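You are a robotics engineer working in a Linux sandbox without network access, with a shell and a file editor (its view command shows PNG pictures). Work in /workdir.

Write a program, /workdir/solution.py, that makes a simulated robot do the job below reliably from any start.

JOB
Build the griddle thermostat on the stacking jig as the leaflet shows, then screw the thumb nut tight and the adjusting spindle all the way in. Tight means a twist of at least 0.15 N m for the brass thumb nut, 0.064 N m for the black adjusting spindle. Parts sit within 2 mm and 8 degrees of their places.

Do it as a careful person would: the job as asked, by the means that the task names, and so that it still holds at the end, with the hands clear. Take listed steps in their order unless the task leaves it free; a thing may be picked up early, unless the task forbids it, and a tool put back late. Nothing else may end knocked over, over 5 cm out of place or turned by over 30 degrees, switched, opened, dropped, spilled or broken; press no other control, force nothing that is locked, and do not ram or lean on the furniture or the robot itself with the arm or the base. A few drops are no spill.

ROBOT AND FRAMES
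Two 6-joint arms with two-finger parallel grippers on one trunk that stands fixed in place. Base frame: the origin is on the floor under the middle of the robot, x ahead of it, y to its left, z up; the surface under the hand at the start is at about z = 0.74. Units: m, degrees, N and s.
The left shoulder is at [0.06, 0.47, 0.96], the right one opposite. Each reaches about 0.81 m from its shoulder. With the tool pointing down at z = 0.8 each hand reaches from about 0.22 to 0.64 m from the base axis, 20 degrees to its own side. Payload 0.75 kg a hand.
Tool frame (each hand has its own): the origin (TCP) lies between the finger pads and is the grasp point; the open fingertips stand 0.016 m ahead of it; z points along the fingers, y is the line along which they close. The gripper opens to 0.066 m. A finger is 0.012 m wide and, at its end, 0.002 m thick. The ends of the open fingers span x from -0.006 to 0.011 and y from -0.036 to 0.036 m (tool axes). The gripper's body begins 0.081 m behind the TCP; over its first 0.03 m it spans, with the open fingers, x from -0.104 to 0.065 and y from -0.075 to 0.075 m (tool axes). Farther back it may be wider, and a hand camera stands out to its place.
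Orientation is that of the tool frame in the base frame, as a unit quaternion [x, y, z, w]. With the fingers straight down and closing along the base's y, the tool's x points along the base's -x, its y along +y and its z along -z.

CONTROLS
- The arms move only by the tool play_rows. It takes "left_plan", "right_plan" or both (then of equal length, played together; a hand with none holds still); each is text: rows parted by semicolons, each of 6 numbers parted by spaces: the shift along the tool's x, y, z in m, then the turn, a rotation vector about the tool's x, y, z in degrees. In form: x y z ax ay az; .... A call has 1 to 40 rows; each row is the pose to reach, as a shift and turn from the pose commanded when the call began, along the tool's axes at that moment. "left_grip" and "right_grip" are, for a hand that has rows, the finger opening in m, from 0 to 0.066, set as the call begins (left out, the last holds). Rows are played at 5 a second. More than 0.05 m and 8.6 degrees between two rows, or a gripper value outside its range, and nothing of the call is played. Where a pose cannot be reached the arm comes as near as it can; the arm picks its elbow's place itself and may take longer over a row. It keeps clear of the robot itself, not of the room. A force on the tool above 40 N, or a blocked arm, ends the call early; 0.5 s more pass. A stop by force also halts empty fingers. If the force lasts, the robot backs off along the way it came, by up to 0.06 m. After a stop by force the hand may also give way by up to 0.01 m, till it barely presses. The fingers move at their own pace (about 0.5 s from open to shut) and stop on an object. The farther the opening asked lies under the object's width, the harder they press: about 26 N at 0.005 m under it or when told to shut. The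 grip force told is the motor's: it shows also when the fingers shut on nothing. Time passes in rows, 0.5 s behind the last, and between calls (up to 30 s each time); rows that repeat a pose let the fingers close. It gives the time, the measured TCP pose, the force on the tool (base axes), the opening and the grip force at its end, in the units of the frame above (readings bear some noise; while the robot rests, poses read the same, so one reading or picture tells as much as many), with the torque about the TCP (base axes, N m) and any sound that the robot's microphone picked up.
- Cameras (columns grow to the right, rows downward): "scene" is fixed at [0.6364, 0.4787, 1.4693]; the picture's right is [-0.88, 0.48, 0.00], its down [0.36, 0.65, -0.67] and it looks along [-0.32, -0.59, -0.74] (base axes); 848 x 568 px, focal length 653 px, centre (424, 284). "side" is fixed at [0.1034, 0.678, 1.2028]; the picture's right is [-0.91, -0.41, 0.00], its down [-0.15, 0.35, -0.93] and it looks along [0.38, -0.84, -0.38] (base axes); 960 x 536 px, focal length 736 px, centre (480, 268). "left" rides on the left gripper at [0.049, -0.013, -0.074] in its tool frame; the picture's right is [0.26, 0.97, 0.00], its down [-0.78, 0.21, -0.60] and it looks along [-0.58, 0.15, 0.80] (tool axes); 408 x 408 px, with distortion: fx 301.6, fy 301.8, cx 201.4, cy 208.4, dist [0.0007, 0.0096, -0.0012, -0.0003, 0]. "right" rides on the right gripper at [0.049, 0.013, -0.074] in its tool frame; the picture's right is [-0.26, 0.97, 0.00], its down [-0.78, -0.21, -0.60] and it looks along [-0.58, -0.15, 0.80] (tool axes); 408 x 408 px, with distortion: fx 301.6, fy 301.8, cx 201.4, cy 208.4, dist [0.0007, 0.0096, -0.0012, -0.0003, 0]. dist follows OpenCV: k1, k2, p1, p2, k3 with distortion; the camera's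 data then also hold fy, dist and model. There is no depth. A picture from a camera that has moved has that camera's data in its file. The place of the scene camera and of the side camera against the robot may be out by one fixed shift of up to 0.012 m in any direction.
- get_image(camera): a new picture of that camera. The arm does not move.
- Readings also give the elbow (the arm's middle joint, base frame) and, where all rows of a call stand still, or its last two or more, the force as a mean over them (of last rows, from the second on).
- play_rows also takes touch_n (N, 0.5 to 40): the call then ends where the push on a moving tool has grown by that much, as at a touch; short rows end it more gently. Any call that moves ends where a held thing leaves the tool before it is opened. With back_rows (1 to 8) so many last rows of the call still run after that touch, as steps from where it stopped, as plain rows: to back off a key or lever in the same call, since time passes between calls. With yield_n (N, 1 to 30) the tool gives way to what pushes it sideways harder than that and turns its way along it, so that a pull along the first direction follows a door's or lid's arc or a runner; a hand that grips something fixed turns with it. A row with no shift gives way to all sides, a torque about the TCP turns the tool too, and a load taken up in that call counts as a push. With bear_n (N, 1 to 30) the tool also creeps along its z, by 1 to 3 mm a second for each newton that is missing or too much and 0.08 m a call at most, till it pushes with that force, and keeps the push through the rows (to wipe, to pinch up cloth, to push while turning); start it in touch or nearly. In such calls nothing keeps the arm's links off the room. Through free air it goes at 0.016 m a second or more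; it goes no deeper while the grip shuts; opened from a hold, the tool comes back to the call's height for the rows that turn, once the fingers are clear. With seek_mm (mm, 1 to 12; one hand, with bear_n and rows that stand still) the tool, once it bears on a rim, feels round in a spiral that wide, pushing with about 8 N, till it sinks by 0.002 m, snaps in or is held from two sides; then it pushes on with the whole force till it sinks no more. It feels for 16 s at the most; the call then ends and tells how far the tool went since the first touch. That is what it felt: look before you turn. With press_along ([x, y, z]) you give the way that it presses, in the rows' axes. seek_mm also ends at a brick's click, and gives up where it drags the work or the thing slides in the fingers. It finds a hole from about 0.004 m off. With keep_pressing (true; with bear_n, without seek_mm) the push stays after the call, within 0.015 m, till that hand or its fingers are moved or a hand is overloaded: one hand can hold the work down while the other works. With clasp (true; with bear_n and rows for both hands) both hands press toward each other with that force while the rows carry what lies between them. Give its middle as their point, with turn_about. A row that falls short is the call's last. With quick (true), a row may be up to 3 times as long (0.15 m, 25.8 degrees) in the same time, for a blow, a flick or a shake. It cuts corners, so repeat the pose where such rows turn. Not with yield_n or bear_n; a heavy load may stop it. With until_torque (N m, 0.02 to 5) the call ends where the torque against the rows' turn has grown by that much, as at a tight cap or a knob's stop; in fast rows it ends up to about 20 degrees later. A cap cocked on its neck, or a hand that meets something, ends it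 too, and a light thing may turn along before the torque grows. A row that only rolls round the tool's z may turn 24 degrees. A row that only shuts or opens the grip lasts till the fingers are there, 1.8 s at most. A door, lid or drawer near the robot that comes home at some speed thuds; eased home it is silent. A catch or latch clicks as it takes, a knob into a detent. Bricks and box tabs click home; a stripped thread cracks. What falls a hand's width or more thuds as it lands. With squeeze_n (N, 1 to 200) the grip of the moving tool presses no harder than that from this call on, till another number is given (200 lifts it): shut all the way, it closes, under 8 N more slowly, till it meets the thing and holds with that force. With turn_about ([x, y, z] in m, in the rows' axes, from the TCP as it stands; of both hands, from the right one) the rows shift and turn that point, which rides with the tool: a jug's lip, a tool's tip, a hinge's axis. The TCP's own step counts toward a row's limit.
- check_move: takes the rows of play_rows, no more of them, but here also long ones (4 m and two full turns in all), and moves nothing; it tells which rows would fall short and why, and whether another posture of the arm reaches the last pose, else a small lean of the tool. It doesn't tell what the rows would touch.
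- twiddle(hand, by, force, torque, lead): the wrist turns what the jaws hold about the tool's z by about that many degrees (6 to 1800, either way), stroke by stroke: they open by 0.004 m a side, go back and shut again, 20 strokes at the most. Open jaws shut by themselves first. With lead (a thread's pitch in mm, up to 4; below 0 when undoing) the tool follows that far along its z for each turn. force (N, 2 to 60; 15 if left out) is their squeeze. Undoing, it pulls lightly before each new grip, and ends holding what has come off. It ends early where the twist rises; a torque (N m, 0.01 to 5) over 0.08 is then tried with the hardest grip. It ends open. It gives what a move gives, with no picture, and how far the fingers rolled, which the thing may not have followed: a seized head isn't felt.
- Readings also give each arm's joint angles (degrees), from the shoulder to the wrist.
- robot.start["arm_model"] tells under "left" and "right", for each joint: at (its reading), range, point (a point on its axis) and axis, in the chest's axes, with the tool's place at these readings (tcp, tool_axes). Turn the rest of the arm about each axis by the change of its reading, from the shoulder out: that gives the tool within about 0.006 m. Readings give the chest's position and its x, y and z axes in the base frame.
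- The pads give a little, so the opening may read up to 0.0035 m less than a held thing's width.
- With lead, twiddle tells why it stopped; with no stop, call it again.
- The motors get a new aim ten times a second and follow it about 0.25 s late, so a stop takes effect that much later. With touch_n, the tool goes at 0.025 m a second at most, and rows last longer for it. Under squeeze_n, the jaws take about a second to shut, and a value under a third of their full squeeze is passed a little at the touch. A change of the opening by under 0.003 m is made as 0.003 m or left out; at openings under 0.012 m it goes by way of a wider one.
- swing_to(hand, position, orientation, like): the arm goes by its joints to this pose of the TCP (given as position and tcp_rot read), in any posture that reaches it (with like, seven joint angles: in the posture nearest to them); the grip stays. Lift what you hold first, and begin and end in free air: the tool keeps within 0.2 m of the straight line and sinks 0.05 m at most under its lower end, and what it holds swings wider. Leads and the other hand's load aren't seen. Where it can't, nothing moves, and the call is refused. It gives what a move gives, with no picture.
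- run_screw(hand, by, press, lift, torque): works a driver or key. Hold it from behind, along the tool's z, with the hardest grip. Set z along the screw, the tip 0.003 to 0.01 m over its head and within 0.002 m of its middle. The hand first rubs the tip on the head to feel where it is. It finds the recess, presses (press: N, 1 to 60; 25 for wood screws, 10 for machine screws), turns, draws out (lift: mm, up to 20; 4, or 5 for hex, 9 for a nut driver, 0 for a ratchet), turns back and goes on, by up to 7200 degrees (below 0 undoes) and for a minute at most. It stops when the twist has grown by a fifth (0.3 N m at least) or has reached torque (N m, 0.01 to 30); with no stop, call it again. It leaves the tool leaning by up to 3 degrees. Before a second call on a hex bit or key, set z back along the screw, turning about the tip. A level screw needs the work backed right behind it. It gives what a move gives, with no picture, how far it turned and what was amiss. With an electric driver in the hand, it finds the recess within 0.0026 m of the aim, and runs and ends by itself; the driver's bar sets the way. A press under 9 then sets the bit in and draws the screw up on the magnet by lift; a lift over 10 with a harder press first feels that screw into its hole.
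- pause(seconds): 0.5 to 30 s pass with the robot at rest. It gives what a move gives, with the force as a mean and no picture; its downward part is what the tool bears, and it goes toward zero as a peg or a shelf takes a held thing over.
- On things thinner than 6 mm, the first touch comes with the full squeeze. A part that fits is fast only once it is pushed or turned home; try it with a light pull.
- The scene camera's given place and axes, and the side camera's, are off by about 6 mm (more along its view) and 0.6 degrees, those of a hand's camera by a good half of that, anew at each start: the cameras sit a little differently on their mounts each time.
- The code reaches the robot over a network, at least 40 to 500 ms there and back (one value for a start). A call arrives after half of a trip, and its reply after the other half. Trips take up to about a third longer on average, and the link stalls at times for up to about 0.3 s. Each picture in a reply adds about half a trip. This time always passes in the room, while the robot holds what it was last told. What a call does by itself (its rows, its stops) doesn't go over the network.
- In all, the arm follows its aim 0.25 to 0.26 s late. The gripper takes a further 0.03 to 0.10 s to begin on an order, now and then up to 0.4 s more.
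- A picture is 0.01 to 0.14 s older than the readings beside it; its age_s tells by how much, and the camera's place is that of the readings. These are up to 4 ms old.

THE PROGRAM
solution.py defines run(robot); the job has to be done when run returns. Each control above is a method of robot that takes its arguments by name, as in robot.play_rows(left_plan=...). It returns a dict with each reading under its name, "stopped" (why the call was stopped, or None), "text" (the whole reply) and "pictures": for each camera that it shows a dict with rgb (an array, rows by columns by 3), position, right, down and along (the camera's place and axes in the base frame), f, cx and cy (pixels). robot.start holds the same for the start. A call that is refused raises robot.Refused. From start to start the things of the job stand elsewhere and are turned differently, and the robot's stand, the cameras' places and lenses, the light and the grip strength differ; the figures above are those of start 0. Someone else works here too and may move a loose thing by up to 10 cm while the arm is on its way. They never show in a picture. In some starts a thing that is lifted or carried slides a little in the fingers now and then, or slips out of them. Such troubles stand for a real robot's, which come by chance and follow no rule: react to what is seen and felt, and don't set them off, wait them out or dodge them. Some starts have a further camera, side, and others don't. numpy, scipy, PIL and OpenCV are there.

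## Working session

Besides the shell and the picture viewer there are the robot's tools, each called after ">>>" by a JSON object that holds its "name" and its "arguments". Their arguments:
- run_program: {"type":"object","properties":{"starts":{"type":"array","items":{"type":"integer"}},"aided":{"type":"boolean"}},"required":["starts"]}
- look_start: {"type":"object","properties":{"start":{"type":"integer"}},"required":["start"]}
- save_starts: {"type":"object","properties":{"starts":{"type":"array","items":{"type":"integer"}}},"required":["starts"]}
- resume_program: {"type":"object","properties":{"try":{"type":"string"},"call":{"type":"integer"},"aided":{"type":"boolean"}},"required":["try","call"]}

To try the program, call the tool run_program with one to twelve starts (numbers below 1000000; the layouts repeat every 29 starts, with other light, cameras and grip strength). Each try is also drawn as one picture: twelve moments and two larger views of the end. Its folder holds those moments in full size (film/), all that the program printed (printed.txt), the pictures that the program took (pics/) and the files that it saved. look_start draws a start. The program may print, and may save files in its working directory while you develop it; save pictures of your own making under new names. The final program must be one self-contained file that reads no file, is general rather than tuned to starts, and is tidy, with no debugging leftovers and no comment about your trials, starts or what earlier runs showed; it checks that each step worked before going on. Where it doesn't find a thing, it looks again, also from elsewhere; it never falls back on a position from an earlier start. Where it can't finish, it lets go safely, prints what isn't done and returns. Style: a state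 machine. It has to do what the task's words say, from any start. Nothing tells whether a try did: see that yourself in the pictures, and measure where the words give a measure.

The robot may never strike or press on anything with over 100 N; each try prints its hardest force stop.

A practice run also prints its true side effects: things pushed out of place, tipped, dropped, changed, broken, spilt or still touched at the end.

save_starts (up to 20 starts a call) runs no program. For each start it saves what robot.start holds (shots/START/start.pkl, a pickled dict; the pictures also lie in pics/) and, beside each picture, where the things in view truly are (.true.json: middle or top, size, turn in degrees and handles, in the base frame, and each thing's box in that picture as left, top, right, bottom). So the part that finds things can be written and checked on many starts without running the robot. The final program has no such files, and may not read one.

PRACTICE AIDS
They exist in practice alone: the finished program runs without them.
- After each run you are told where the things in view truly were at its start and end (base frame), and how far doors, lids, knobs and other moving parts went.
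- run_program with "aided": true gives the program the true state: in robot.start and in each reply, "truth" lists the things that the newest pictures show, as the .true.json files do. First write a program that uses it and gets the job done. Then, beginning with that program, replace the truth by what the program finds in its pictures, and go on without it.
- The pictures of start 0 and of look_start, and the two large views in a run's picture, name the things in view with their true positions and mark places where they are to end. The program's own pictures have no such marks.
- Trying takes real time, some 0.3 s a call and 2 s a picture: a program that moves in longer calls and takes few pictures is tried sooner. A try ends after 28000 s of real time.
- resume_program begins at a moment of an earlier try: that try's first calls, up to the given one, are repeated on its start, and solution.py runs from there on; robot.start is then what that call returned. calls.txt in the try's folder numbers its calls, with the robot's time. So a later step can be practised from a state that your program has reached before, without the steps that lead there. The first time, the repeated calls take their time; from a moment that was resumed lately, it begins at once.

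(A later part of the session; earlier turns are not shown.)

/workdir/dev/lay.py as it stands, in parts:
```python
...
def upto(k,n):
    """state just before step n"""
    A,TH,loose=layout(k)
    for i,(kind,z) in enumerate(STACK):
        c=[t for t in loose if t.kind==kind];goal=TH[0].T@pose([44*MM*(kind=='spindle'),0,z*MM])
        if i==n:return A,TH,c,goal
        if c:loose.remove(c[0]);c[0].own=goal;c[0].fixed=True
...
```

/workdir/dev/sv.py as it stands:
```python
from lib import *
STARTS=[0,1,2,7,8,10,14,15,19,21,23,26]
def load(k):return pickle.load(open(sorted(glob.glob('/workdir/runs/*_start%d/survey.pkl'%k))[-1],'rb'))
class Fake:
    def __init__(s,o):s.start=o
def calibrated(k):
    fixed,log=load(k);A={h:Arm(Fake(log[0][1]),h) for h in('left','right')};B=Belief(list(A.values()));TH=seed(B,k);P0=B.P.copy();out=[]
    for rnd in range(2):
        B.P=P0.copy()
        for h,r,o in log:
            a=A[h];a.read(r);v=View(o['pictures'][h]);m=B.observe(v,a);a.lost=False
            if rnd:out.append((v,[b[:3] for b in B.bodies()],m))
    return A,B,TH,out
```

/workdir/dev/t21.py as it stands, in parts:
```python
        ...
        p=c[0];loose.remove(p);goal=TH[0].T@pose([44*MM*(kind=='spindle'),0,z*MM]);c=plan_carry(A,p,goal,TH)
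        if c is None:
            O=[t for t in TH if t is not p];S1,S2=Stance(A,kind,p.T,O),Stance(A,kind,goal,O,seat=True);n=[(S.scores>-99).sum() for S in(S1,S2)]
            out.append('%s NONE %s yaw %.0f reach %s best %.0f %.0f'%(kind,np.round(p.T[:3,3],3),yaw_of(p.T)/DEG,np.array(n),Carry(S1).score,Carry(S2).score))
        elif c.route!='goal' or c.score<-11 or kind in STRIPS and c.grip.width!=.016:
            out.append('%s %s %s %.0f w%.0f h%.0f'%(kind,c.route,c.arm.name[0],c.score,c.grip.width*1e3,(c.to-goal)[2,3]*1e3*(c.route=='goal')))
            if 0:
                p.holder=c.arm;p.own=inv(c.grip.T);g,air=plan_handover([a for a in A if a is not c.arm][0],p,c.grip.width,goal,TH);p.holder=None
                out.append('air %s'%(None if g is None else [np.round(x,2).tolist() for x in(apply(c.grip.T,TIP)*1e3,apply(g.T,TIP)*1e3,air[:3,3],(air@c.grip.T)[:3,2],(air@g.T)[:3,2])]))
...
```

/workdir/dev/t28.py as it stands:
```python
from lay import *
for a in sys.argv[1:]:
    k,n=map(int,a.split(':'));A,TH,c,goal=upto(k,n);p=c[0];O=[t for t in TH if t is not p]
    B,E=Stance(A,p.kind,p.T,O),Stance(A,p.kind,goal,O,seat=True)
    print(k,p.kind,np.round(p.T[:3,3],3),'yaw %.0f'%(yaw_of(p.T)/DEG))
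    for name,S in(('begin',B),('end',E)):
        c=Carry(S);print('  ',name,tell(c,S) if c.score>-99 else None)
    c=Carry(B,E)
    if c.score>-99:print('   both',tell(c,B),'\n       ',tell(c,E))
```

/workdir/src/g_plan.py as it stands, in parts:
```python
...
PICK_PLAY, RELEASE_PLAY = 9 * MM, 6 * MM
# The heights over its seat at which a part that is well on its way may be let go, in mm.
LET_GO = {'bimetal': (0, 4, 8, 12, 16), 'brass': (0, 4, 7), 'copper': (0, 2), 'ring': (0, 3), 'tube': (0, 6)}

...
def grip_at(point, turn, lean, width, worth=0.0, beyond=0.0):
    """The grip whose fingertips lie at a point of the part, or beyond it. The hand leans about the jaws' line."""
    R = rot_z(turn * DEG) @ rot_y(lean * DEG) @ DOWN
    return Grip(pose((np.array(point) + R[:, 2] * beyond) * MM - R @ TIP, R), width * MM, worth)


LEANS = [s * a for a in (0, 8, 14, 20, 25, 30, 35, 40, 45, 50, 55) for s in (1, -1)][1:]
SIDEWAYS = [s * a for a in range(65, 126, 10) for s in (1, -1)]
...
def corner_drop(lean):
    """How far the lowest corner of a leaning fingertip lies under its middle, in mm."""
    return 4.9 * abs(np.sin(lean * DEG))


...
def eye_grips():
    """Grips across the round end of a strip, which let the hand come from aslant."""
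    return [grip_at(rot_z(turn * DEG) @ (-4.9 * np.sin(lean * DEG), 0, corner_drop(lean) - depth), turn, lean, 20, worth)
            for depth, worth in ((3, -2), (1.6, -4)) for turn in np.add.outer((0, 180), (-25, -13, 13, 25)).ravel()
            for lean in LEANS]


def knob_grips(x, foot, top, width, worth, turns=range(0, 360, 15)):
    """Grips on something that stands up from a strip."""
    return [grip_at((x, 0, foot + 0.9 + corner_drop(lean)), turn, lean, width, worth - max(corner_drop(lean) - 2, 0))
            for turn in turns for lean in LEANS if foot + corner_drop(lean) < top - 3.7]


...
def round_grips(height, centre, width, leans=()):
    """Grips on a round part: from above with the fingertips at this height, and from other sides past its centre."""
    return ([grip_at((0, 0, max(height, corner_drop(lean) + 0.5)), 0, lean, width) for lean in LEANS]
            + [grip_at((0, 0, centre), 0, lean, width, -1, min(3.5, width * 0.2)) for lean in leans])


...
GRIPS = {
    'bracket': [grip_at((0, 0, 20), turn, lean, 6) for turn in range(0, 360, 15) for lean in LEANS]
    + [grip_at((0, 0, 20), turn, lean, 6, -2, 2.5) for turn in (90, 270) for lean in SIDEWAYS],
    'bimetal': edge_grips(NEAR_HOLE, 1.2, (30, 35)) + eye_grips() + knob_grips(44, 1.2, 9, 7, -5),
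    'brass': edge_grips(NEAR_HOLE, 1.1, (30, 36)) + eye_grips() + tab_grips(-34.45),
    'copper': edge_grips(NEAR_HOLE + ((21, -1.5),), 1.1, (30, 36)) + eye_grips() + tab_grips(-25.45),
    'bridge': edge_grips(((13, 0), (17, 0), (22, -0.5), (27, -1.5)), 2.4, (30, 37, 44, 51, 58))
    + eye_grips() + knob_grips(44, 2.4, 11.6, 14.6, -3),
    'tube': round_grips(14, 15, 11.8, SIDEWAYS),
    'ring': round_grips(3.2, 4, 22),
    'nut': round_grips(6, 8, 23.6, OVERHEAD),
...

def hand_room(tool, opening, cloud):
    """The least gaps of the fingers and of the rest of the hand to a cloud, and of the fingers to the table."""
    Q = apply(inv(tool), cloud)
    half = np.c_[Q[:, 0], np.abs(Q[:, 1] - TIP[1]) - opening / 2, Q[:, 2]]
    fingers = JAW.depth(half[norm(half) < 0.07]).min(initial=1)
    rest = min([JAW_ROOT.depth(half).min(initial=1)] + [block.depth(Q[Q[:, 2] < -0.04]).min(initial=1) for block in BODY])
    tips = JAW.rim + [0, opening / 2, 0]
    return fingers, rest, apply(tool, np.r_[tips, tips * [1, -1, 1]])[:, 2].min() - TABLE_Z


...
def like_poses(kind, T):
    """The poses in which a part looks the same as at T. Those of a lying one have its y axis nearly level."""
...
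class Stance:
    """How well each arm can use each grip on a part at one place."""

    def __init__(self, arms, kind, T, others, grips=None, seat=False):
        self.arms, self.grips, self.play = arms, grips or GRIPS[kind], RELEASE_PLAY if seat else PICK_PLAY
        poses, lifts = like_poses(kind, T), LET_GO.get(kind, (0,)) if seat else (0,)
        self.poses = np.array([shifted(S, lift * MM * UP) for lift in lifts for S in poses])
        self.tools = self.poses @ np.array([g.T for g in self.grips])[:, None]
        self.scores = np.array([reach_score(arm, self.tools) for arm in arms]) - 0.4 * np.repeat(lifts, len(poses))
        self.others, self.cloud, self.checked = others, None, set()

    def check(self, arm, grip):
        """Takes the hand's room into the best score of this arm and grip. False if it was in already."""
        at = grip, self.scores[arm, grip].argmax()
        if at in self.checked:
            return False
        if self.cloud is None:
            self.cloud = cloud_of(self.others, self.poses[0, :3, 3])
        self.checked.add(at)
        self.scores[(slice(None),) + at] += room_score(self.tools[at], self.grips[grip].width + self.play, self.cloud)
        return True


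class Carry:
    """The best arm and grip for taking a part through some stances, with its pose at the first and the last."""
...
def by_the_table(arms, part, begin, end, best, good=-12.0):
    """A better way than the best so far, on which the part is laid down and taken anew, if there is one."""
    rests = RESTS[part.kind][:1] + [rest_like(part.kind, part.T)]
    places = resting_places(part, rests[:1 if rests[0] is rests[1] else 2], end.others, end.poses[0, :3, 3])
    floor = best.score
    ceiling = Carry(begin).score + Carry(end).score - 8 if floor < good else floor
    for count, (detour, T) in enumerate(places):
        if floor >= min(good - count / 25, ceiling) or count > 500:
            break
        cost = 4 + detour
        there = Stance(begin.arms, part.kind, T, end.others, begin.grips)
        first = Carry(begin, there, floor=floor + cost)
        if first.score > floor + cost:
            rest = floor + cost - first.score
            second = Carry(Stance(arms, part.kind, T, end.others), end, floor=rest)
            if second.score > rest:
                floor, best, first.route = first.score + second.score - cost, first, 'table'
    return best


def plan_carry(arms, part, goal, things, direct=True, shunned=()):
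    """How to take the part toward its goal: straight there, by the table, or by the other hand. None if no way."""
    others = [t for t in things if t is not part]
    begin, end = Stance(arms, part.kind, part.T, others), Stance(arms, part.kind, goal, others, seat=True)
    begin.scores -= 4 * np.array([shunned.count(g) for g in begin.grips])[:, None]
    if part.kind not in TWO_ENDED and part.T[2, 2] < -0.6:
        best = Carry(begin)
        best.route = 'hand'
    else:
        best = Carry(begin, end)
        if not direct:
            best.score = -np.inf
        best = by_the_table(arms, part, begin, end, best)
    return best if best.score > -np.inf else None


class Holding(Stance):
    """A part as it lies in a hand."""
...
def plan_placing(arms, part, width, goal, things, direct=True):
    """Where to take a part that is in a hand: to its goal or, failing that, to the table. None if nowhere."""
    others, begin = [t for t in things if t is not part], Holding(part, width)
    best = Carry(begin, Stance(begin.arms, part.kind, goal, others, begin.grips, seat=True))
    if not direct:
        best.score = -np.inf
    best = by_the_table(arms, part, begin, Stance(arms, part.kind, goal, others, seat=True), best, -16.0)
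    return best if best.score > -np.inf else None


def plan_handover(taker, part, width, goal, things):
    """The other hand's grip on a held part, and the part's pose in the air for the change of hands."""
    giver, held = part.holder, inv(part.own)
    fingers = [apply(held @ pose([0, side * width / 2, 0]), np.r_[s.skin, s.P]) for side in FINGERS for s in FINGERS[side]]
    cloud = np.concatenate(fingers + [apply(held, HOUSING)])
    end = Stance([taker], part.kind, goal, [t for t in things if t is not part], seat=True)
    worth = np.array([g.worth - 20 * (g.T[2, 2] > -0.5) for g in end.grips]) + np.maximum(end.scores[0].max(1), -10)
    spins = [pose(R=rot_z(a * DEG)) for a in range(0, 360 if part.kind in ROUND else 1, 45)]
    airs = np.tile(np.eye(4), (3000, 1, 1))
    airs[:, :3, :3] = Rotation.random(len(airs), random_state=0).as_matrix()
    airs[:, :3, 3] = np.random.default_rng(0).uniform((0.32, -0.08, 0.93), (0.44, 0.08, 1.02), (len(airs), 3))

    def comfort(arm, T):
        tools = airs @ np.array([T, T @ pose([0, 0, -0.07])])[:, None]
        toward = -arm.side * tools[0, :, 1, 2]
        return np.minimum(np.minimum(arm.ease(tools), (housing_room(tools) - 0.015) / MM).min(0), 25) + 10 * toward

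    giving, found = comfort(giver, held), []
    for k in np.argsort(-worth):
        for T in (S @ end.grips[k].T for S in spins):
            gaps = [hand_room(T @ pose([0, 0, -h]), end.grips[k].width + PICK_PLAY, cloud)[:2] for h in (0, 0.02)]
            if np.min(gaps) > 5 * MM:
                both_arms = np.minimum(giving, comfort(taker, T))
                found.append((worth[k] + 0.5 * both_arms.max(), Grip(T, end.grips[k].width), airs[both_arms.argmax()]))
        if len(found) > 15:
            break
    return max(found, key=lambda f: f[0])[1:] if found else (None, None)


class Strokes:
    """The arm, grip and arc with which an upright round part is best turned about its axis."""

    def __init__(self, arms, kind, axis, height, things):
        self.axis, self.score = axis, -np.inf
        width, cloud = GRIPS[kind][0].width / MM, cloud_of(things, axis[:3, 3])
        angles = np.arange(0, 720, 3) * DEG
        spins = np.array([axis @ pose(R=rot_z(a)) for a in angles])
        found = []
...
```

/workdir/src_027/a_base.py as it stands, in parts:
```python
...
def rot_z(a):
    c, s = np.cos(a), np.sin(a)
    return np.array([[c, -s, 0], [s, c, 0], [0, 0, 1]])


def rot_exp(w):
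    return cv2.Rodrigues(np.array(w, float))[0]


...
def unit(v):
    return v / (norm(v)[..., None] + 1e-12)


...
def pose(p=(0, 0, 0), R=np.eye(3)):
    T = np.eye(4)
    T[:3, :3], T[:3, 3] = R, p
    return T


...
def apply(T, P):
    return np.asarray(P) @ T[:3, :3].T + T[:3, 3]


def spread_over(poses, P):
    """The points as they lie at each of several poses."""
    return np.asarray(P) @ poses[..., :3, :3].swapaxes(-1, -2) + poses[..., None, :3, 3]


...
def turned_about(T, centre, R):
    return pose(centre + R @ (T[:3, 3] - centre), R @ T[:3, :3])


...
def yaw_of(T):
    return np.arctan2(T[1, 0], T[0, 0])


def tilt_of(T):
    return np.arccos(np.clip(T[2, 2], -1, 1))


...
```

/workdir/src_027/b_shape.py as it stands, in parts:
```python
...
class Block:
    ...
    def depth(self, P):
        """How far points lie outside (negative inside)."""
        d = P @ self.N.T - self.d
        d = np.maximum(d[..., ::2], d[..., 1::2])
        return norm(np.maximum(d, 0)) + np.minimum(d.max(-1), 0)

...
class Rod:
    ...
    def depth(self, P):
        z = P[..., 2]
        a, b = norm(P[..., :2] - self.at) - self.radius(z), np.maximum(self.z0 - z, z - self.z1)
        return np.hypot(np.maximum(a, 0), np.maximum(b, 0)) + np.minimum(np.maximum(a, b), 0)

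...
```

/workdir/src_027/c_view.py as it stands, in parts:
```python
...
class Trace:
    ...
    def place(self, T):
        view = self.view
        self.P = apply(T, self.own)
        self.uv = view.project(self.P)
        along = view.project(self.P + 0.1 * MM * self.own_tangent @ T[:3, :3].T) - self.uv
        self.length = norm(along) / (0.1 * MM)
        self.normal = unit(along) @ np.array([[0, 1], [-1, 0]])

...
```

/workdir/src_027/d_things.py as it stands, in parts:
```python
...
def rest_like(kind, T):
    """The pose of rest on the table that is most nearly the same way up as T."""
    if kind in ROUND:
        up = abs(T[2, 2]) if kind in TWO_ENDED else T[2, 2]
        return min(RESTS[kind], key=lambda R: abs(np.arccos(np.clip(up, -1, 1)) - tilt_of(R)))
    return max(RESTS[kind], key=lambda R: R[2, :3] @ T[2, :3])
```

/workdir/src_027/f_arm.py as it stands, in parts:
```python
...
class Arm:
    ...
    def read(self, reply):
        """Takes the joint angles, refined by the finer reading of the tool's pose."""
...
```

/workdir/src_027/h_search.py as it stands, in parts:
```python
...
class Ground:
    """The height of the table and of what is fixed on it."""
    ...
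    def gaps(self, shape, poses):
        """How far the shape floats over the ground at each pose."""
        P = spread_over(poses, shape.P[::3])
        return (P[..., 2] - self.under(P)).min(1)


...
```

```bash
cd /workdir; sed -n 110,300p src/h_search.py
```

```text
    def gaps(self, shape, poses):
        """How far the shape floats over the ground at each pose."""
        P = spread_over(poses, shape.P[::3])
        return (P[..., 2] - self.under(P)).min(1)


class Find:
    """A pose at which a thing may be, and how well the pictures' colours and edges bear it out."""

    def __init__(self, search, T, edges, sigma):
        self.kind, self.T, self.sigma = search.kind, T, sigma
        total, self.weight = np.ravel(search.weigh(T[None]))
        self.colour = total / (self.weight + 10)
        adrift = max(abs(search.ground.gaps(search.shape, T[None])[0]) - 1.5 * MM, 0)
        hidden = max(0.7 - max(search.shares(T)), 0) * (not search.large)
        self.edges = edges - min(40 * adrift, 0.2) - hidden
        overturned = self.kind not in TWO_ENDED and T[2, 2] < (-0.5 if self.kind in ROUND else 0.5)
        unusual = int(sigma is search.ASKEW) + int(overturned)
        self.worth = self.edges + 0.5 * min(self.colour, 0.3) + 0.25 * self.colour - 0.03 * unusual


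class Search:
    """Looks for one kind of thing in some sights: by colour all over the table, then by its edges."""

    AT_REST, ASKEW = spread_of((3, 3, 0.15), (0.2, 0.2, 7)), spread_of((3, 3, 2), (16, 16, 7))

    def __init__(self, kind, sights, things, random):
        self.kind, self.shape, self.sights, self.things, self.random = kind, SHAPES[kind], sights, things, random
        self.fixtures = [t for t in things if t.ground]
        self.large, self.ground = kind not in GRIPS, Ground(self.fixtures)
        pick = random.permutation(len(self.shape.skin))[:240]
        self.P, self.N, self.stuff = self.shape.skin[pick], self.shape.skin_normal[pick], self.shape.skin_stuff[pick]
        self.sign = np.ones(len(pick))
        if kind in FIXTURES:
            around = self.shape.solids[0].corner[..., 1, :].reshape(-1, 3)[[0, 1, 3, 2, 0]]
            around = around + 0.012 * np.sign(around - around[:4].mean(0))
            around = np.concatenate([np.linspace(a, b, 20) for a, b in zip(around, around[1:])])
            self.P[::3], self.N[::3], self.sign[::3] = random.permutation(around), UP, -1

    def weigh(self, poses, count=240):
        """For each pose: the sum of what the pixels say for it, and the weight of those pixels."""
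        P, middle = spread_over(poses, self.P[:count]), spread_over(poses, [self.shape.centre])[:, 0]
        total, weight = np.zeros(len(poses)), np.zeros(len(poses))
        for sight in self.sights:
            view = sight.view
            eye = view.T[:3, 3] - middle
            near = np.flatnonzero(view.shows(view.project(middle), -view.f * self.shape.reach / norm(eye).min()))
            if len(near):
                facing = np.maximum((unit(eye[near])[:, None] @ poses[near, :3, :3])[:, 0] @ self.N[:count].T, 0)
                at = sight.pixels(P[near])
                total[near] += (facing * sight.odds[(self.stuff[:count],) + at]) @ self.sign[:count] / 100
                weight[near] += (facing * sight.clear[at]).sum(1)
        return total, weight

    def rate(self, poses, count=240):
        total, weight = np.concatenate([self.weigh(poses[k:k + 4000], count) for k in range(0, len(poses), 4000)], 1)
        return total / np.sqrt((weight + 0.1 * count) * 0.25 * count)

    def shares(self, T):
        """How much of the thing each sight could show."""
        return [sight.clear[sight.pixels(apply(T, self.P))].mean() for sight in self.sights]

    def seeds(self, stuff, height):
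        """Points at which the sights agree that this stuff shows, taken from many places."""
        allowed = smoothed(footprint([t for t in self.things if t.kind == 'leaflet']), 0.02) == 0
        if self.large:
            allowed[1::2], allowed[:, 1::2] = False, False
        raised = cv2.dilate(self.ground.under(CELLS), np.ones((5, 5))) - TABLE_Z
        highest = np.where(raised > MM, raised + 0.009, MM)
        points = np.concatenate([CELLS[allowed & (lift < highest)] + UP * (height - TABLE_Z + lift)
                                 for lift in np.arange(0, 0.05, 0.008)])
        votes = sum(s.odds[(stuff,) + s.pixels(points)].astype(int) for s in self.sights)
        points = points[np.argsort(-votes)[:np.count_nonzero(votes > 20)]]
        tile = (points[:, :2] // (0.064 if self.large else 0.024)) @ (1, 100)
        rank = np.zeros(len(points))
        for k in np.unique(tile):
            rank[tile == k] = np.arange(np.count_nonzero(tile == k))
        return points[np.argsort(rank + 0.02 * np.arange(len(points)))[:1500 if self.large else 300]]

    def rough(self, rest, stuff):
        """The best poses on a grid, all resting alike, that stand clear of each other."""
        skin = self.shape.skin[self.shape.skin_stuff == stuff]
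        anchor = skin[norm(skin - (skin.mean(0) + rest[2, :3] * self.shape.reach * 0.2)).argmin()]
        grid = self.seeds(stuff, apply(rest, anchor)[2])
        if not len(grid):
            return []
        upright = self.kind in ROUND and abs(rest[2, 2]) > 0.95
        yaws = np.arange(0, 1 if upright else 360, 18 if self.kind in ROUND else 10) * DEG
        poses = np.array([pose(R=rot_z(a) @ rest[:3, :3]) @ pose(-anchor) for a in yaws])[None].repeat(len(grid), 0)
        poses[..., :3, 3] += grid[:, None]
        poses = poses.reshape(-1, 4, 4)
        score = self.rate(poses, 60)
        ends = spread_over(poses, self.shape.centre + np.outer((-0.5, 0.5), (self.shape.reach, 0, 0)))
        found = []
        while len(found) < 5 and score.max() > 0.03:
            best = score.argmax()
            found.append(poses[best])
            score[norm((ends - ends[best])[..., :2]).max(1) < self.shape.reach * 0.7] = 0
        return found

    def closer(self, T, sigma, axes=None):
        """Improves a pose by colour, with ever narrower random trials: on the ground, or along the given axes."""
        spread = sigma * (1 + self.large * np.array([1.5, 1.5, 0, 0, 0, 0]))
        frame = both(np.eye(3) if axes is None else axes)
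        for _ in range(6 if sigma is self.AT_REST else 8):
            own = self.random.normal(size=(100, 6)) * spread
            own[0] = 0
            d, centre = own @ frame.T, apply(T, self.shape.centre)
            poses = np.tile(T, (100, 1, 1))
            poses[:, :3, :3] = Rotation.from_rotvec(d[:, 3:]).as_matrix() @ T[:3, :3]
            poses[:, :3, 3] = centre + d[:, :3] - poses[:, :3, :3] @ self.shape.centre
            if axes is None:
                poses[:, 2, 3] -= self.ground.gaps(self.shape, poses)
            best = np.argsort(-self.rate(poses))[:14]
            T = nudged_about(T, centre, d[best].mean(0))
            spread = 0.6 * own[best].std(0) + 0.35 * spread
        return poses[best[0]]

    def fit(self, T, sigma, axes=np.eye(3)):
        """Fits a pose to the pictures' edges, and gives the match (0 to 1)."""
        centre = apply(T, self.shape.centre)
        ranked = sorted((norm(s.view.T[:3, 3] - centre) / share, k)
                        for k, (s, share) in enumerate(zip(self.sights, self.shares(T))) if share > 0.3)
        sights = [self.sights[k] for _, k in ranked[:4]]
        others = [(t.shape, t.T) for t in self.fixtures if norm(t.T[:3, 3] - centre) < t.shape.reach + 0.06]
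        prior = both(axes) @ np.diag(sigma ** -2.0) @ both(axes).T
        d, match, weight = np.zeros(6), 0.0, 0.0
        for spreads in ((7, 5.5, 4),) * self.large + ((3, 2.2, 1.6), (1.3, 1, 0.9, 0.9)):
            traces = [Trace(s.view, self.shape, nudged_about(T, centre, d), others) for s in sights]
            for sight, trace in zip(sights, traces):
                trace.weight = trace.weight * sight.clear[sight.pixels(trace.P)]
            for spread in spreads:
                H, g, match, weight = prior, -prior @ d, 0.0, 0.0
                for trace in (t for t in traces if t.weight.sum() > 5):
                    trace.place(nudged_about(T, centre, d))
                    offset, trust = trace.measure(spread)
                    J = trace.jacobian(centre + d[:3])
                    weighted = J.T * (trust * 0.2 / spread ** 2)
                    H, g = H + weighted @ J, g + weighted @ offset
                    match, weight = match + trace.match @ trace.weight, weight + trace.weight.sum()
                d = d + np.linalg.solve(H, g)
        return nudged_about(T, centre, d), match / (weight + 10)

    def refine(self, T):
        return [Find(self, *self.fit(self.closer(T, sigma), sigma), sigma)
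                for sigma in ((self.AT_REST,) if self.large else (self.AT_REST, self.ASKEW))]

    def mistakes(self):
        """The turns about its middle after which the thing looks much the same."""
        if self.kind in TWO_ENDED + ('leaflet',):
            return []
        turns = [rot_x(np.pi)] if self.kind in ROUND else [rot_z(np.pi)]
        if self.kind in STRIPS:
            turns += [rot_x(a * DEG) for a in (180, 35, -35)]
        return [turned_about(pose(), self.shape.centre, R) for R in turns]

    def finds(self, hints=()):
        """The likely places of this kind of thing, the best first."""
        found = [f for T in hints for f in self.refine(T)]
        for stuff in np.flatnonzero(np.bincount(self.stuff) > 0.15 * len(self.stuff)):
            starts = [T for rest in RESTS[self.kind] for T in self.rough(rest, stuff)]
            rates = self.rate(np.array(starts)) if starts else np.zeros(0)
            for k in np.argsort(-rates)[:4 if self.large else 6]:
                if rates[k] > 0.3 * rates.max():
                    found += self.refine(starts[k])
        best = max(found, key=lambda f: f.worth, default=None)
        for turn in self.mistakes() if best else ():
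            found += self.refine(best.T @ turn)
        return sorted(found, key=lambda f: -f.worth)


class LeafletSearch(Search):
    """Looks for the leaflet, which stands behind the work and faces the robot, by its lower rim."""

    def __init__(self, kind, sights, things, random):
        super().__init__(kind, sights, [], random)
        foot, top = self.shape.solids[0].corner[1, 0]
        across, up = random.uniform(-1, 1, 240) * foot[0], random.uniform(0, 0.15, 240)
        up[0::4], up[1::4] = 0.02, 0
        across[2::4] = np.sign(across[2::4]) * (foot[0] + 0.016)
        across[3::4] = np.sign(across[3::4]) * (foot[0] - 0.016)
        self.P = foot + (top - foot) * up[:, None]
        self.P[:, 0], self.P[1::4, 1] = across, foot[1] - 0.008
        self.sign[1::4], self.sign[2::4] = -1, -1
        self.N[:] = unit(UP - [0, 1, 0])

    def rough(self, rest, stuff):
        places = itertools.product(np.arange(0.6, 1, 0.012), np.arange(-0.3, 0.31, 0.03), np.arange(-114, -65, 4))
        poses = np.array([pose([x, y, 0], rot_z(yaw * DEG)) @ rest for x, y, yaw in places])
        return [poses[self.rate(poses, 64).argmax()]]
```

```bash
cd /workdir && python3 - <<'E'
p='src/g_plan.py';s=open(p).read()
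s=s.replace("""    'tube': round_grips(14, 15, 11.8, SIDEWAYS),
""","""    'tube': round_grips(14, 15, 11.8, SIDEWAYS) + [grip_at((0, 0, 15), 0, lean, 11.8, -2.5, 0.6) for lean in SIDEWAYS],
""")
open(p,'w').write(s)
E
cd dev; cat > t31.py <<'E'
"""planner coverage on random dropped poses"""
from lay import *
rng=np.random.default_rng(int(sys.argv[1]));N=int(sys.argv[2]);only=[int(a) for a in sys.argv[3:]]
def settle(G,kind,T):
    sh=SHAPES[kind];com=sh.skin.mean(0)
    for s in (8,8,6,6,4,4,2,2,1):
        P=np.array([turned_about(T,apply(T,com),rot_exp(np.r_[rng.normal(size=2)*s*DEG*(k>0),0])) for k in range(40)])
        P[:,2,3]-=G.gaps(sh,P);T=P[spread_over(P,[com])[:,0,2].argmin()]
    return T
res={}
for it in range(N):
    k=int(rng.choice([0,1,4,5,9,11,12,16,18,6,2]));n=int(rng.choice(only or range(11)));A,TH,c,goal=upto(k,n)
    if not c:continue
    p=c[0];O=[t for t in TH if t is not p];G=Ground([t for t in O if t.ground])
    while 1:
        xy=TH[0].T[:2,3]+rng.normal(size=2)*(.06,.12);R=RESTS[p.kind];r=R[0] if rng.random()<.6 else R[rng.integers(len(R))]
        T=pose(R=rot_z(rng.uniform(0,7)))@r;T[:2,3]+=xy-apply(T,p.shape.centre)[:2];T[2,3]-=G.gaps(p.shape,T[None])[0];T=settle(G,p.kind,T)
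        P=apply(T,p.shape.P)
        if P[:,2].min()<.76 and P[:,2].mean()<.775 and xy[0]<.62 and min(t.shape.depth(apply(inv(t.T),P)).min() for t in O if not t.ground)>0 and min(t.shape.depth(apply(inv(t.T),P)).min() for t in O)>-.001:break
    p.own=T;t0=time.time();c=plan_carry(A,p,goal,TH);dt=time.time()-t0
    res.setdefault(p.kind,[]).append(c is not None)
    if c is None or c.score<-16 or dt>15:
        B=Carry(Stance(A,p.kind,T,O)).score;B2=Carry(Stance(A,p.kind,T,[t for t in O if t.fixed])).score
        print(k,p.kind,'in jig',np.round(apply(inv(TH[0].T)@T,p.shape.centre)*1e3),'yaw %.0f tilt %.0f'%(yaw_of(T)/DEG,tilt_of(T)/DEG),c and (c.route,round(c.score)),'begin %.0f without loose %.0f %.0fs'%(B,B2,dt),flush=True)
print({k:'%d/%d'%(sum(v),len(v)) for k,v in res.items()})
E
export OPENBLAS_NUM_THREADS=1; (timeout 560 python3 t31.py 1 110 > /tmp/a.txt 2>&1 & timeout 560 python3 t31.py 2 110 > /tmp/b.txt 2>&1; wait; cat /tmp/a.txt /tmp/b.txt)
```

```text
11 ring in jig [-40.  49. -10.] yaw 170 tilt 0 None begin -inf without loose -inf 2s
Traceback (most recent call last):
  File "/workdir/dev/t31.py", line 19, in <module>
    if P[:,2].min()<.76 and P[:,2].mean()<.775 and xy[0]<.62 and min(t.shape.depth(apply(inv(t.T),P)).min() for t in O if not t.ground)>0 and min(t.shape.depth(apply(inv(t.T),P)).min() for t in O)>-.001:break
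                                                                 ~~~^^^^^^^^^^^^^^^^^^^^^^^^^^^^^^^^^^^^^^^^^^^^^^^^^^^^^^^^^^^^^^^^^^^
ValueError: min() iterable argument is empty
1 bridge in jig [140.  21.  -3.] yaw 117 tilt 115 None begin -inf without loose -inf 0s
11 nut in jig [-25.  38.  -3.] yaw 53 tilt 18 None begin -inf without loose -inf 2s
11 bimetal in jig [15. 35. -4.] yaw 156 tilt 155 None begin -inf without loose -inf 0s
2 nut in jig [ 3. 74. -7.] yaw -132 tilt 0 None begin -inf without loose -inf 0s
1 brass in jig [-59.  72. -12.] yaw -118 tilt 176 None begin -inf without loose -inf 0s
Traceback (most recent call last):
  File "/workdir/dev/t31.py", line 19, in <module>
    if P[:,2].min()<.76 and P[:,2].mean()<.775 and xy[0]<.62 and min(t.shape.depth(apply(inv(t.T),P)).min() for t in O if not t.ground)>0 and min(t.shape.depth(apply(inv(t.T),P)).min() for t in O)>-.001:break
                                                                 ~~~^^^^^^^^^^^^^^^^^^^^^^^^^^^^^^^^^^^^^^^^^^^^^^^^^^^^^^^^^^^^^^^^^^^
ValueError: min() iterable argument is empty
```

```bash
cd /workdir/dev; sed -i 's/min(t.shape.depth(apply(inv(t.T),P)).min() for t in O if not t.ground)>0/min([t.shape.depth(apply(inv(t.T),P)).min() for t in O if not t.ground]+[1])>0/' t31.py; export OPENBLAS_NUM_THREADS=1; (timeout 560 python3 t31.py 1 150 > /tmp/a.txt 2>&1 & timeout 560 python3 t31.py 2 150 > /tmp/b.txt 2>&1; wait; cat /tmp/a.txt /tmp/b.txt)
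```

```text
11 ring in jig [-40.  49. -10.] yaw 170 tilt 0 None begin -inf without loose -inf 2s
4 brass in jig [ -5. -25.   6.] yaw 117 tilt 11 ('table', -9) begin -5 without loose -5 46s
5 bridge in jig [-115.   -2.   -0.] yaw 115 tilt 98 None begin -inf without loose -inf 0s
1 bimetal in jig [-14. -11.   8.] yaw 75 tilt 22 ('table', -5) begin -5 without loose -5 58s
2 ring in jig [75. 69. -3.] yaw 50 tilt 91 None begin -inf without loose -inf 0s
1 spindle in jig [-26.  49.   4.] yaw 169 tilt 180 None begin -inf without loose -inf 0s
12 bimetal in jig [-22.   1.   1.] yaw -135 tilt 170 None begin -inf without loose -inf 0s
4 bimetal in jig [-3. 54. -9.] yaw -127 tilt 0 None begin -inf without loose -inf 8s
6 nut in jig [-17. -19.  12.] yaw -27 tilt 90 None begin -inf without loose -inf 0s
2 bimetal in jig [-254.  -90.   -6.] yaw -131 tilt 28 ('table', -6) begin -5 without loose -5 39s
16 bimetal in jig [-94.  -5.  -6.] yaw 111 tilt 8 ('table', -5) begin 0 without loose 0 97s
9 ring in jig [ 27.  85. -10.] yaw -171 tilt 0 None begin -inf without loose -6 1s
1 ring in jig [236.  11.  -2.] yaw -24 tilt 0 None begin -inf without loose 0 3s
4 bimetal in jig [17. 62. -9.] yaw -133 tilt 0 ('table', -16) begin -15 without loose -15 37s
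2 ring in jig [-9. 22.  4.] yaw 1 tilt 0 None begin -inf without loose -inf 2s
{'ring': '41/46', 'nut': '10/11', 'spindle': '20/21', 'brass': '11/11', 'copper': '13/13', 'bridge': '10/11', 'tube': '9/9', 'bimetal': '15/17', 'bracket': '11/11'}
1 bridge in jig [140.  21.  -3.] yaw 117 tilt 115 None begin -inf without loose -inf 0s
11 nut in jig [-25.  38.  -3.] yaw 53 tilt 18 None begin -inf without loose -inf 2s
11 bimetal in jig [15. 35. -4.] yaw 156 tilt 155 None begin -inf without loose -inf 0s
2 nut in jig [ 3. 74. -7.] yaw -132 tilt 0 None begin -inf without loose -inf 0s
1 brass in jig [-59.  72. -12.] yaw -118 tilt 176 None begin -inf without loose -inf 0s
0 brass in jig [ 1. 59. -1.] yaw -167 tilt 11 ('goal', -16) begin -11 without loose -11 4s
9 brass in jig [-102.   41.   -4.] yaw 142 tilt 9 ('table', -8) begin -2 without loose -2 36s
16 nut in jig [-84.  46.  -2.] yaw -60 tilt 90 None begin -inf without loose -inf 0s
11 bridge in jig [ 94. -30.  -5.] yaw 13 tilt 137 None begin -inf without loose -inf 0s
2 bimetal in jig [-55.  10.  -1.] yaw 157 tilt 32 ('table', -6) begin -5 without loose -5 29s
6 copper in jig [-51.  91. -11.] yaw 102 tilt 172 None begin -inf without loose -inf 0s
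6 ring in jig [29. 62. -3.] yaw 116 tilt 89 ('goal', -18) begin -10 without loose -10 1s
0 copper in jig [76. 29.  3.] yaw -62 tilt 31 ('goal', -21) begin -19 without loose -19 1s
2 spindle in jig [24. 54.  4.] yaw 57 tilt 180 None begin -inf without loose -inf 0s
4 bimetal in jig [-205.   37.    2.] yaw 106 tilt 33 ('table', -6) begin -5 without loose -5 51s
4 nut in jig [-28.  53.  -7.] yaw 76 tilt 0 None begin -inf without loose -inf 1s
12 bridge in jig [-145.   47.   -0.] yaw -169 tilt 113 None begin -inf without loose -inf 0s
1 ring in jig [  1.  52. -10.] yaw -65 tilt 0 None begin -inf without loose -inf 2s
16 copper in jig [50. 46. -4.] yaw -60 tilt 162 None begin -inf without loose -inf 0s
{'tube': '16/16', 'copper': '11/13', 'ring': '43/44', 'bridge': '13/16', 'bracket': '9/9', 'nut': '12/16', 'brass': '9/10', 'bimetal': '10/11', 'spindle': '14/15'}
```

```bash
cd /workdir && python3 - <<'E'
p='src/g_plan.py';s=open(p).read()
def rep(a,b,n=1):
    global s
    assert s.count(a)==n,(a,s.count(a));s=s.replace(a,b)
rep('''LET_GO = {'bimetal': (0, 4, 8, 12, 16), 'brass': (0, 4, 7), 'copper': (0, 2), 'ring': (0, 3), 'tube': (0, 6)}''',
'''LET_GO = {'bracket': (0,), 'bimetal': (0, 4, 8, 12), 'tube': (0, 6), 'ring': (0, 3), 'brass': (0, 4, 7),
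          'copper': (0, 2), 'bridge': (0,), 'nut': (0,), 'spindle': (0,)}''')
rep('''    """How well each arm can use each grip on a part at one place."""

    def __init__(self, arms, kind, T, others, grips=None, seat=False):
        self.arms, self.grips, self.play = arms, grips or GRIPS[kind], RELEASE_PLAY if seat else PICK_PLAY
        poses, lifts = like_poses(kind, T), LET_GO.get(kind, (0,)) if seat else (0,)
''','''    """How well each arm can use each grip on a part at one place: to take it or, given some lifts, to let it go."""

    def __init__(self, arms, kind, T, others, grips=None, lifts=None):
        self.arms, self.grips, self.play = arms, grips or GRIPS[kind], RELEASE_PLAY if lifts else PICK_PLAY
        poses, lifts = like_poses(kind, T), lifts or (0,)
''')
rep("there = Stance(begin.arms, part.kind, T, end.others, begin.grips)","there = Stance(begin.arms, part.kind, T, end.others, begin.grips, (0, 2))")
rep("begin, end = Stance(arms, part.kind, part.T, others), Stance(arms, part.kind, goal, others, seat=True)",
    "begin, end = Stance(arms, part.kind, part.T, others), Stance(arms, part.kind, goal, others, lifts=LET_GO[part.kind])")
rep('''    others, begin = [t for t in things if t is not part], Holding(part, width)
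    best = Carry(begin, Stance(begin.arms, part.kind, goal, others, begin.grips, seat=True))''',
'''    others, begin, lifts = [t for t in things if t is not part], Holding(part, width), LET_GO[part.kind]
    best = Carry(begin, Stance(begin.arms, part.kind, goal, others, begin.grips, lifts))''')
rep("Stance(arms, part.kind, goal, others, seat=True), best, -16.0)","Stance(arms, part.kind, goal, others, lifts=lifts), best, -16.0)")
rep("[t for t in things if t is not part], seat=True)","[t for t in things if t is not part], lifts=LET_GO[part.kind])")
rep("""    + eye_grips() + knob_grips(44, 2.4, 11.6, 14.6, -3),""","""    + eye_grips() + knob_grips(44, 2.4, 11.6, 14.6, -3)
    + [grip_at((44, 0, 8.2), turn, lean, 14.6, -5, 2.5) for turn in (90, 270) for lean in (65, 75, -65, -75)],""")
rep('''

def hand_room(''','''PUSHES = [grip_at((0, 0, corner_drop(lean)), turn, lean, -PICK_PLAY / MM) for turn in range(0, 360, 15) for lean in LEANS]


def hand_room(''')
rep('''class Strokes:''','''def plan_push(arms, part, things, distance=0.045):
    """How shut fingers best push a part into the open, as a carry of the point that they touch. None if no way."""
    others, P = [t for t in things if t is not part], apply(part.T, part.shape.P)
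    level = max(P[:, 2].min() + 2.5 * MM, P[:, 2].mean() - 2 * MM)
    high, found = P[P[:, 2] > level], []
    aim = np.r_[high[:, :2].mean(0), level]
    for way, across, _ in (rot_z(a).T for a in np.arange(0, 360, 20) * DEG):
        swept = P + way * np.linspace(0, distance, 6)[1:, None, None]
        gaps = np.min([t.shape.depth(apply(inv(t.T), swept)).min(1) for t in others if t.fixed], 0)
        rear = ((high - aim) @ way)[np.abs((high - aim) @ across) < 4 * MM].min(initial=1)
        for back in (0.006, 0.016) if gaps.min() > -1.5 * MM and rear < 1 else ():
            places = [pose(aim + way * d) for d in rear + np.array([-back, distance / 2, distance])]
            push = Carry(*(Stance(arms, None, T, others if k else things, PUSHES) for k, T in enumerate(places)))
            push.score += 200 * min(gaps[-1], 0.05) - 5 * way[0]
            found.append(push)
    return max((push for push in found if push.score > -np.inf), key=lambda push: push.score, default=None)


class Strokes:''')
open(p,'w').write(s)
E
sed -i 's/seat=True/lifts=LET_GO[p.kind]/' dev/t21.py dev/t28.py; sed -n 75,172p src/b_shape.py | grep -n "def depth" -A8
cd dev; python3 - <<'E'
s=open('t31.py').read()
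s=s.replace("    if c is None or c.score<-16 or dt>15:","""    if c is None:
        t0=time.time();u=plan_push(A,p,TH)
        if u:
            d=(u.to-u.start)[:3,3];R=pose(R=rot_z(yaw_of(T)))@rest_like(p.kind,T);R[:2,3]=(T[:3,3]+unit(d)*.045)[:2];R[2,3]-=G.gaps(p.shape,R[None])[0]
            print('   PUSH',u.arm.name,np.round(d*1e3),'score %.0f'%u.score,'then %.0f'%Carry(Stance(A,p.kind,R,O)).score,'%.0fs'%(time.time()-t0))
        else:print('   NO PUSH')
    if c is None or c.score<-16 or dt>15:""")
open('t31.py','w').write(s)
E
export OPENBLAS_NUM_THREADS=1; (timeout 560 python3 t31.py 1 150 > /tmp/a.txt 2>&1 & timeout 560 python3 t31.py 2 150 > /tmp/b.txt 2>&1; wait; cat /tmp/a.txt /tmp/b.txt)
```

```text
57:    def depth(self, P, bored=True):
58-        d = np.min([s.depth(P) for s in self.solids], 0)
59-        for b in self.bores if bored else ():
60-            d = np.maximum(d, -b.depth(P))
61-        return d
62-
63-    def hides(self, P, eye):
64-        """Which of the points are hidden from the eye by this shape, all in its own frame."""
65-        D = unit(eye - P)
   PUSH left [-30.  53.   0.] score 1 then 0 11s
11 ring in jig [-40.  49. -10.] yaw 170 tilt 0 None begin -inf without loose -inf 1s
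   PUSH left [-57. -21.   0.] score 6 then -5 8s
5 bridge in jig [-115.   -2.   -0.] yaw 115 tilt 98 None begin -inf without loose -inf 0s
1 bimetal in jig [-14. -11.   8.] yaw 75 tilt 22 ('table', -5) begin -5 without loose -5 42s
   PUSH right [-31. -53.   0.] score -8 then -1 4s
2 ring in jig [75. 69. -3.] yaw 50 tilt 91 None begin -inf without loose -inf 0s
   PUSH left [39. 33.  0.] score -3 then -2 13s
1 spindle in jig [-26.  49.   4.] yaw 169 tilt 180 None begin -inf without loose -inf 0s
   PUSH left [-61.   0.   0.] score 4 then -6 20s
12 bimetal in jig [-22.   1.   1.] yaw -135 tilt 170 None begin -inf without loose -inf 0s
   NO PUSH
4 bimetal in jig [-3. 54. -9.] yaw -127 tilt 0 None begin -inf without loose -inf 6s
   PUSH right [11. 60.  0.] score 1 then -3 40s
6 nut in jig [-17. -19.  12.] yaw -27 tilt 90 None begin -inf without loose -inf 0s
2 bimetal in jig [-254.  -90.   -6.] yaw -131 tilt 28 ('table', -6) begin -5 without loose -5 40s
16 bimetal in jig [-94.  -5.  -6.] yaw 111 tilt 8 ('table', -2) begin 0 without loose 0 36s
   PUSH right [-11.  60.   0.] score -9 then -6 10s
9 ring in jig [ 27.  85. -10.] yaw -171 tilt 0 None begin -inf without loose -6 1s
   PUSH right [11. 60.  0.] score -2 then 0 52s
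1 ring in jig [236.  11.  -2.] yaw -24 tilt 0 None begin -inf without loose 0 2s
4 bimetal in jig [17. 62. -9.] yaw -133 tilt 0 ('table', -16) begin -15 without loose -15 37s
   NO PUSH
2 ring in jig [-9. 22.  4.] yaw 1 tilt 0 None begin -inf without loose -inf 2s
{'ring': '41/46', 'nut': '10/11', 'spindle': '20/21', 'brass': '11/11', 'copper': '13/13', 'bridge': '10/11', 'tube': '9/9', 'bimetal': '15/17', 'bracket': '11/11'}
   PUSH left [ 31. -53.   0.] score -11 then -inf 14s
11 nut in jig [-25.  38.  -3.] yaw 53 tilt 18 None begin -inf without loose -inf 2s
   NO PUSH
11 bimetal in jig [15. 35. -4.] yaw 156 tilt 155 None begin -inf without loose -inf 0s
   NO PUSH
2 nut in jig [ 3. 74. -7.] yaw -132 tilt 0 None begin -inf without loose -inf 0s
   PUSH left [39. 33.  0.] score 5 then -inf 3s
1 brass in jig [-59.  72. -12.] yaw -118 tilt 176 None begin -inf without loose -inf 0s
0 brass in jig [ 1. 59. -1.] yaw -167 tilt 11 ('goal', -16) begin -11 without loose -11 3s
   PUSH left [-61.   0.   0.] score 9 then -7 3s
16 nut in jig [-84.  46.  -2.] yaw -60 tilt 90 None begin -inf without loose -inf 0s
   PUSH right [-61.   0.   0.] score 8 then 0 38s
11 bridge in jig [ 94. -30.  -5.] yaw 13 tilt 137 None begin -inf without loose -inf 0s
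2 bimetal in jig [-55.  10.  -1.] yaw 157 tilt 32 ('table', -6) begin -5 without loose -5 30s
   PUSH left [ 11. -60.   0.] score -1 then -inf 5s
6 copper in jig [-51.  91. -11.] yaw 102 tilt 172 None begin -inf without loose -inf 0s
6 ring in jig [29. 62. -3.] yaw 116 tilt 89 ('goal', -18) begin -10 without loose -10 1s
0 copper in jig [76. 29.  3.] yaw -62 tilt 31 ('goal', -21) begin -19 without loose -19 1s
   NO PUSH
2 spindle in jig [24. 54.  4.] yaw 57 tilt 180 None begin -inf without loose -inf 0s
4 bimetal in jig [-205.   37.    2.] yaw 106 tilt 33 ('table', -6) begin -5 without loose -5 45s
   PUSH left [31. 53.  0.] score -7 then -0 13s
4 nut in jig [-28.  53.  -7.] yaw 76 tilt 0 None begin -inf without loose -inf 1s
   PUSH left [-11. -60.   0.] score 4 then -inf 5s
12 bridge in jig [-145.   47.   -0.] yaw -169 tilt 113 None begin -inf without loose -inf 0s
   NO PUSH
1 ring in jig [  1.  52. -10.] yaw -65 tilt 0 None begin -inf without loose -inf 1s
   PUSH right [-9. 50.  0.] score -13 then -inf 17s
16 copper in jig [50. 46. -4.] yaw -60 tilt 162 None begin -inf without loose -inf 0s
{'tube': '16/16', 'copper': '11/13', 'ring': '43/44', 'bridge': '14/16', 'bracket': '9/9', 'nut': '12/16', 'brass': '9/10', 'bimetal': '10/11', 'spindle': '14/15'}
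```

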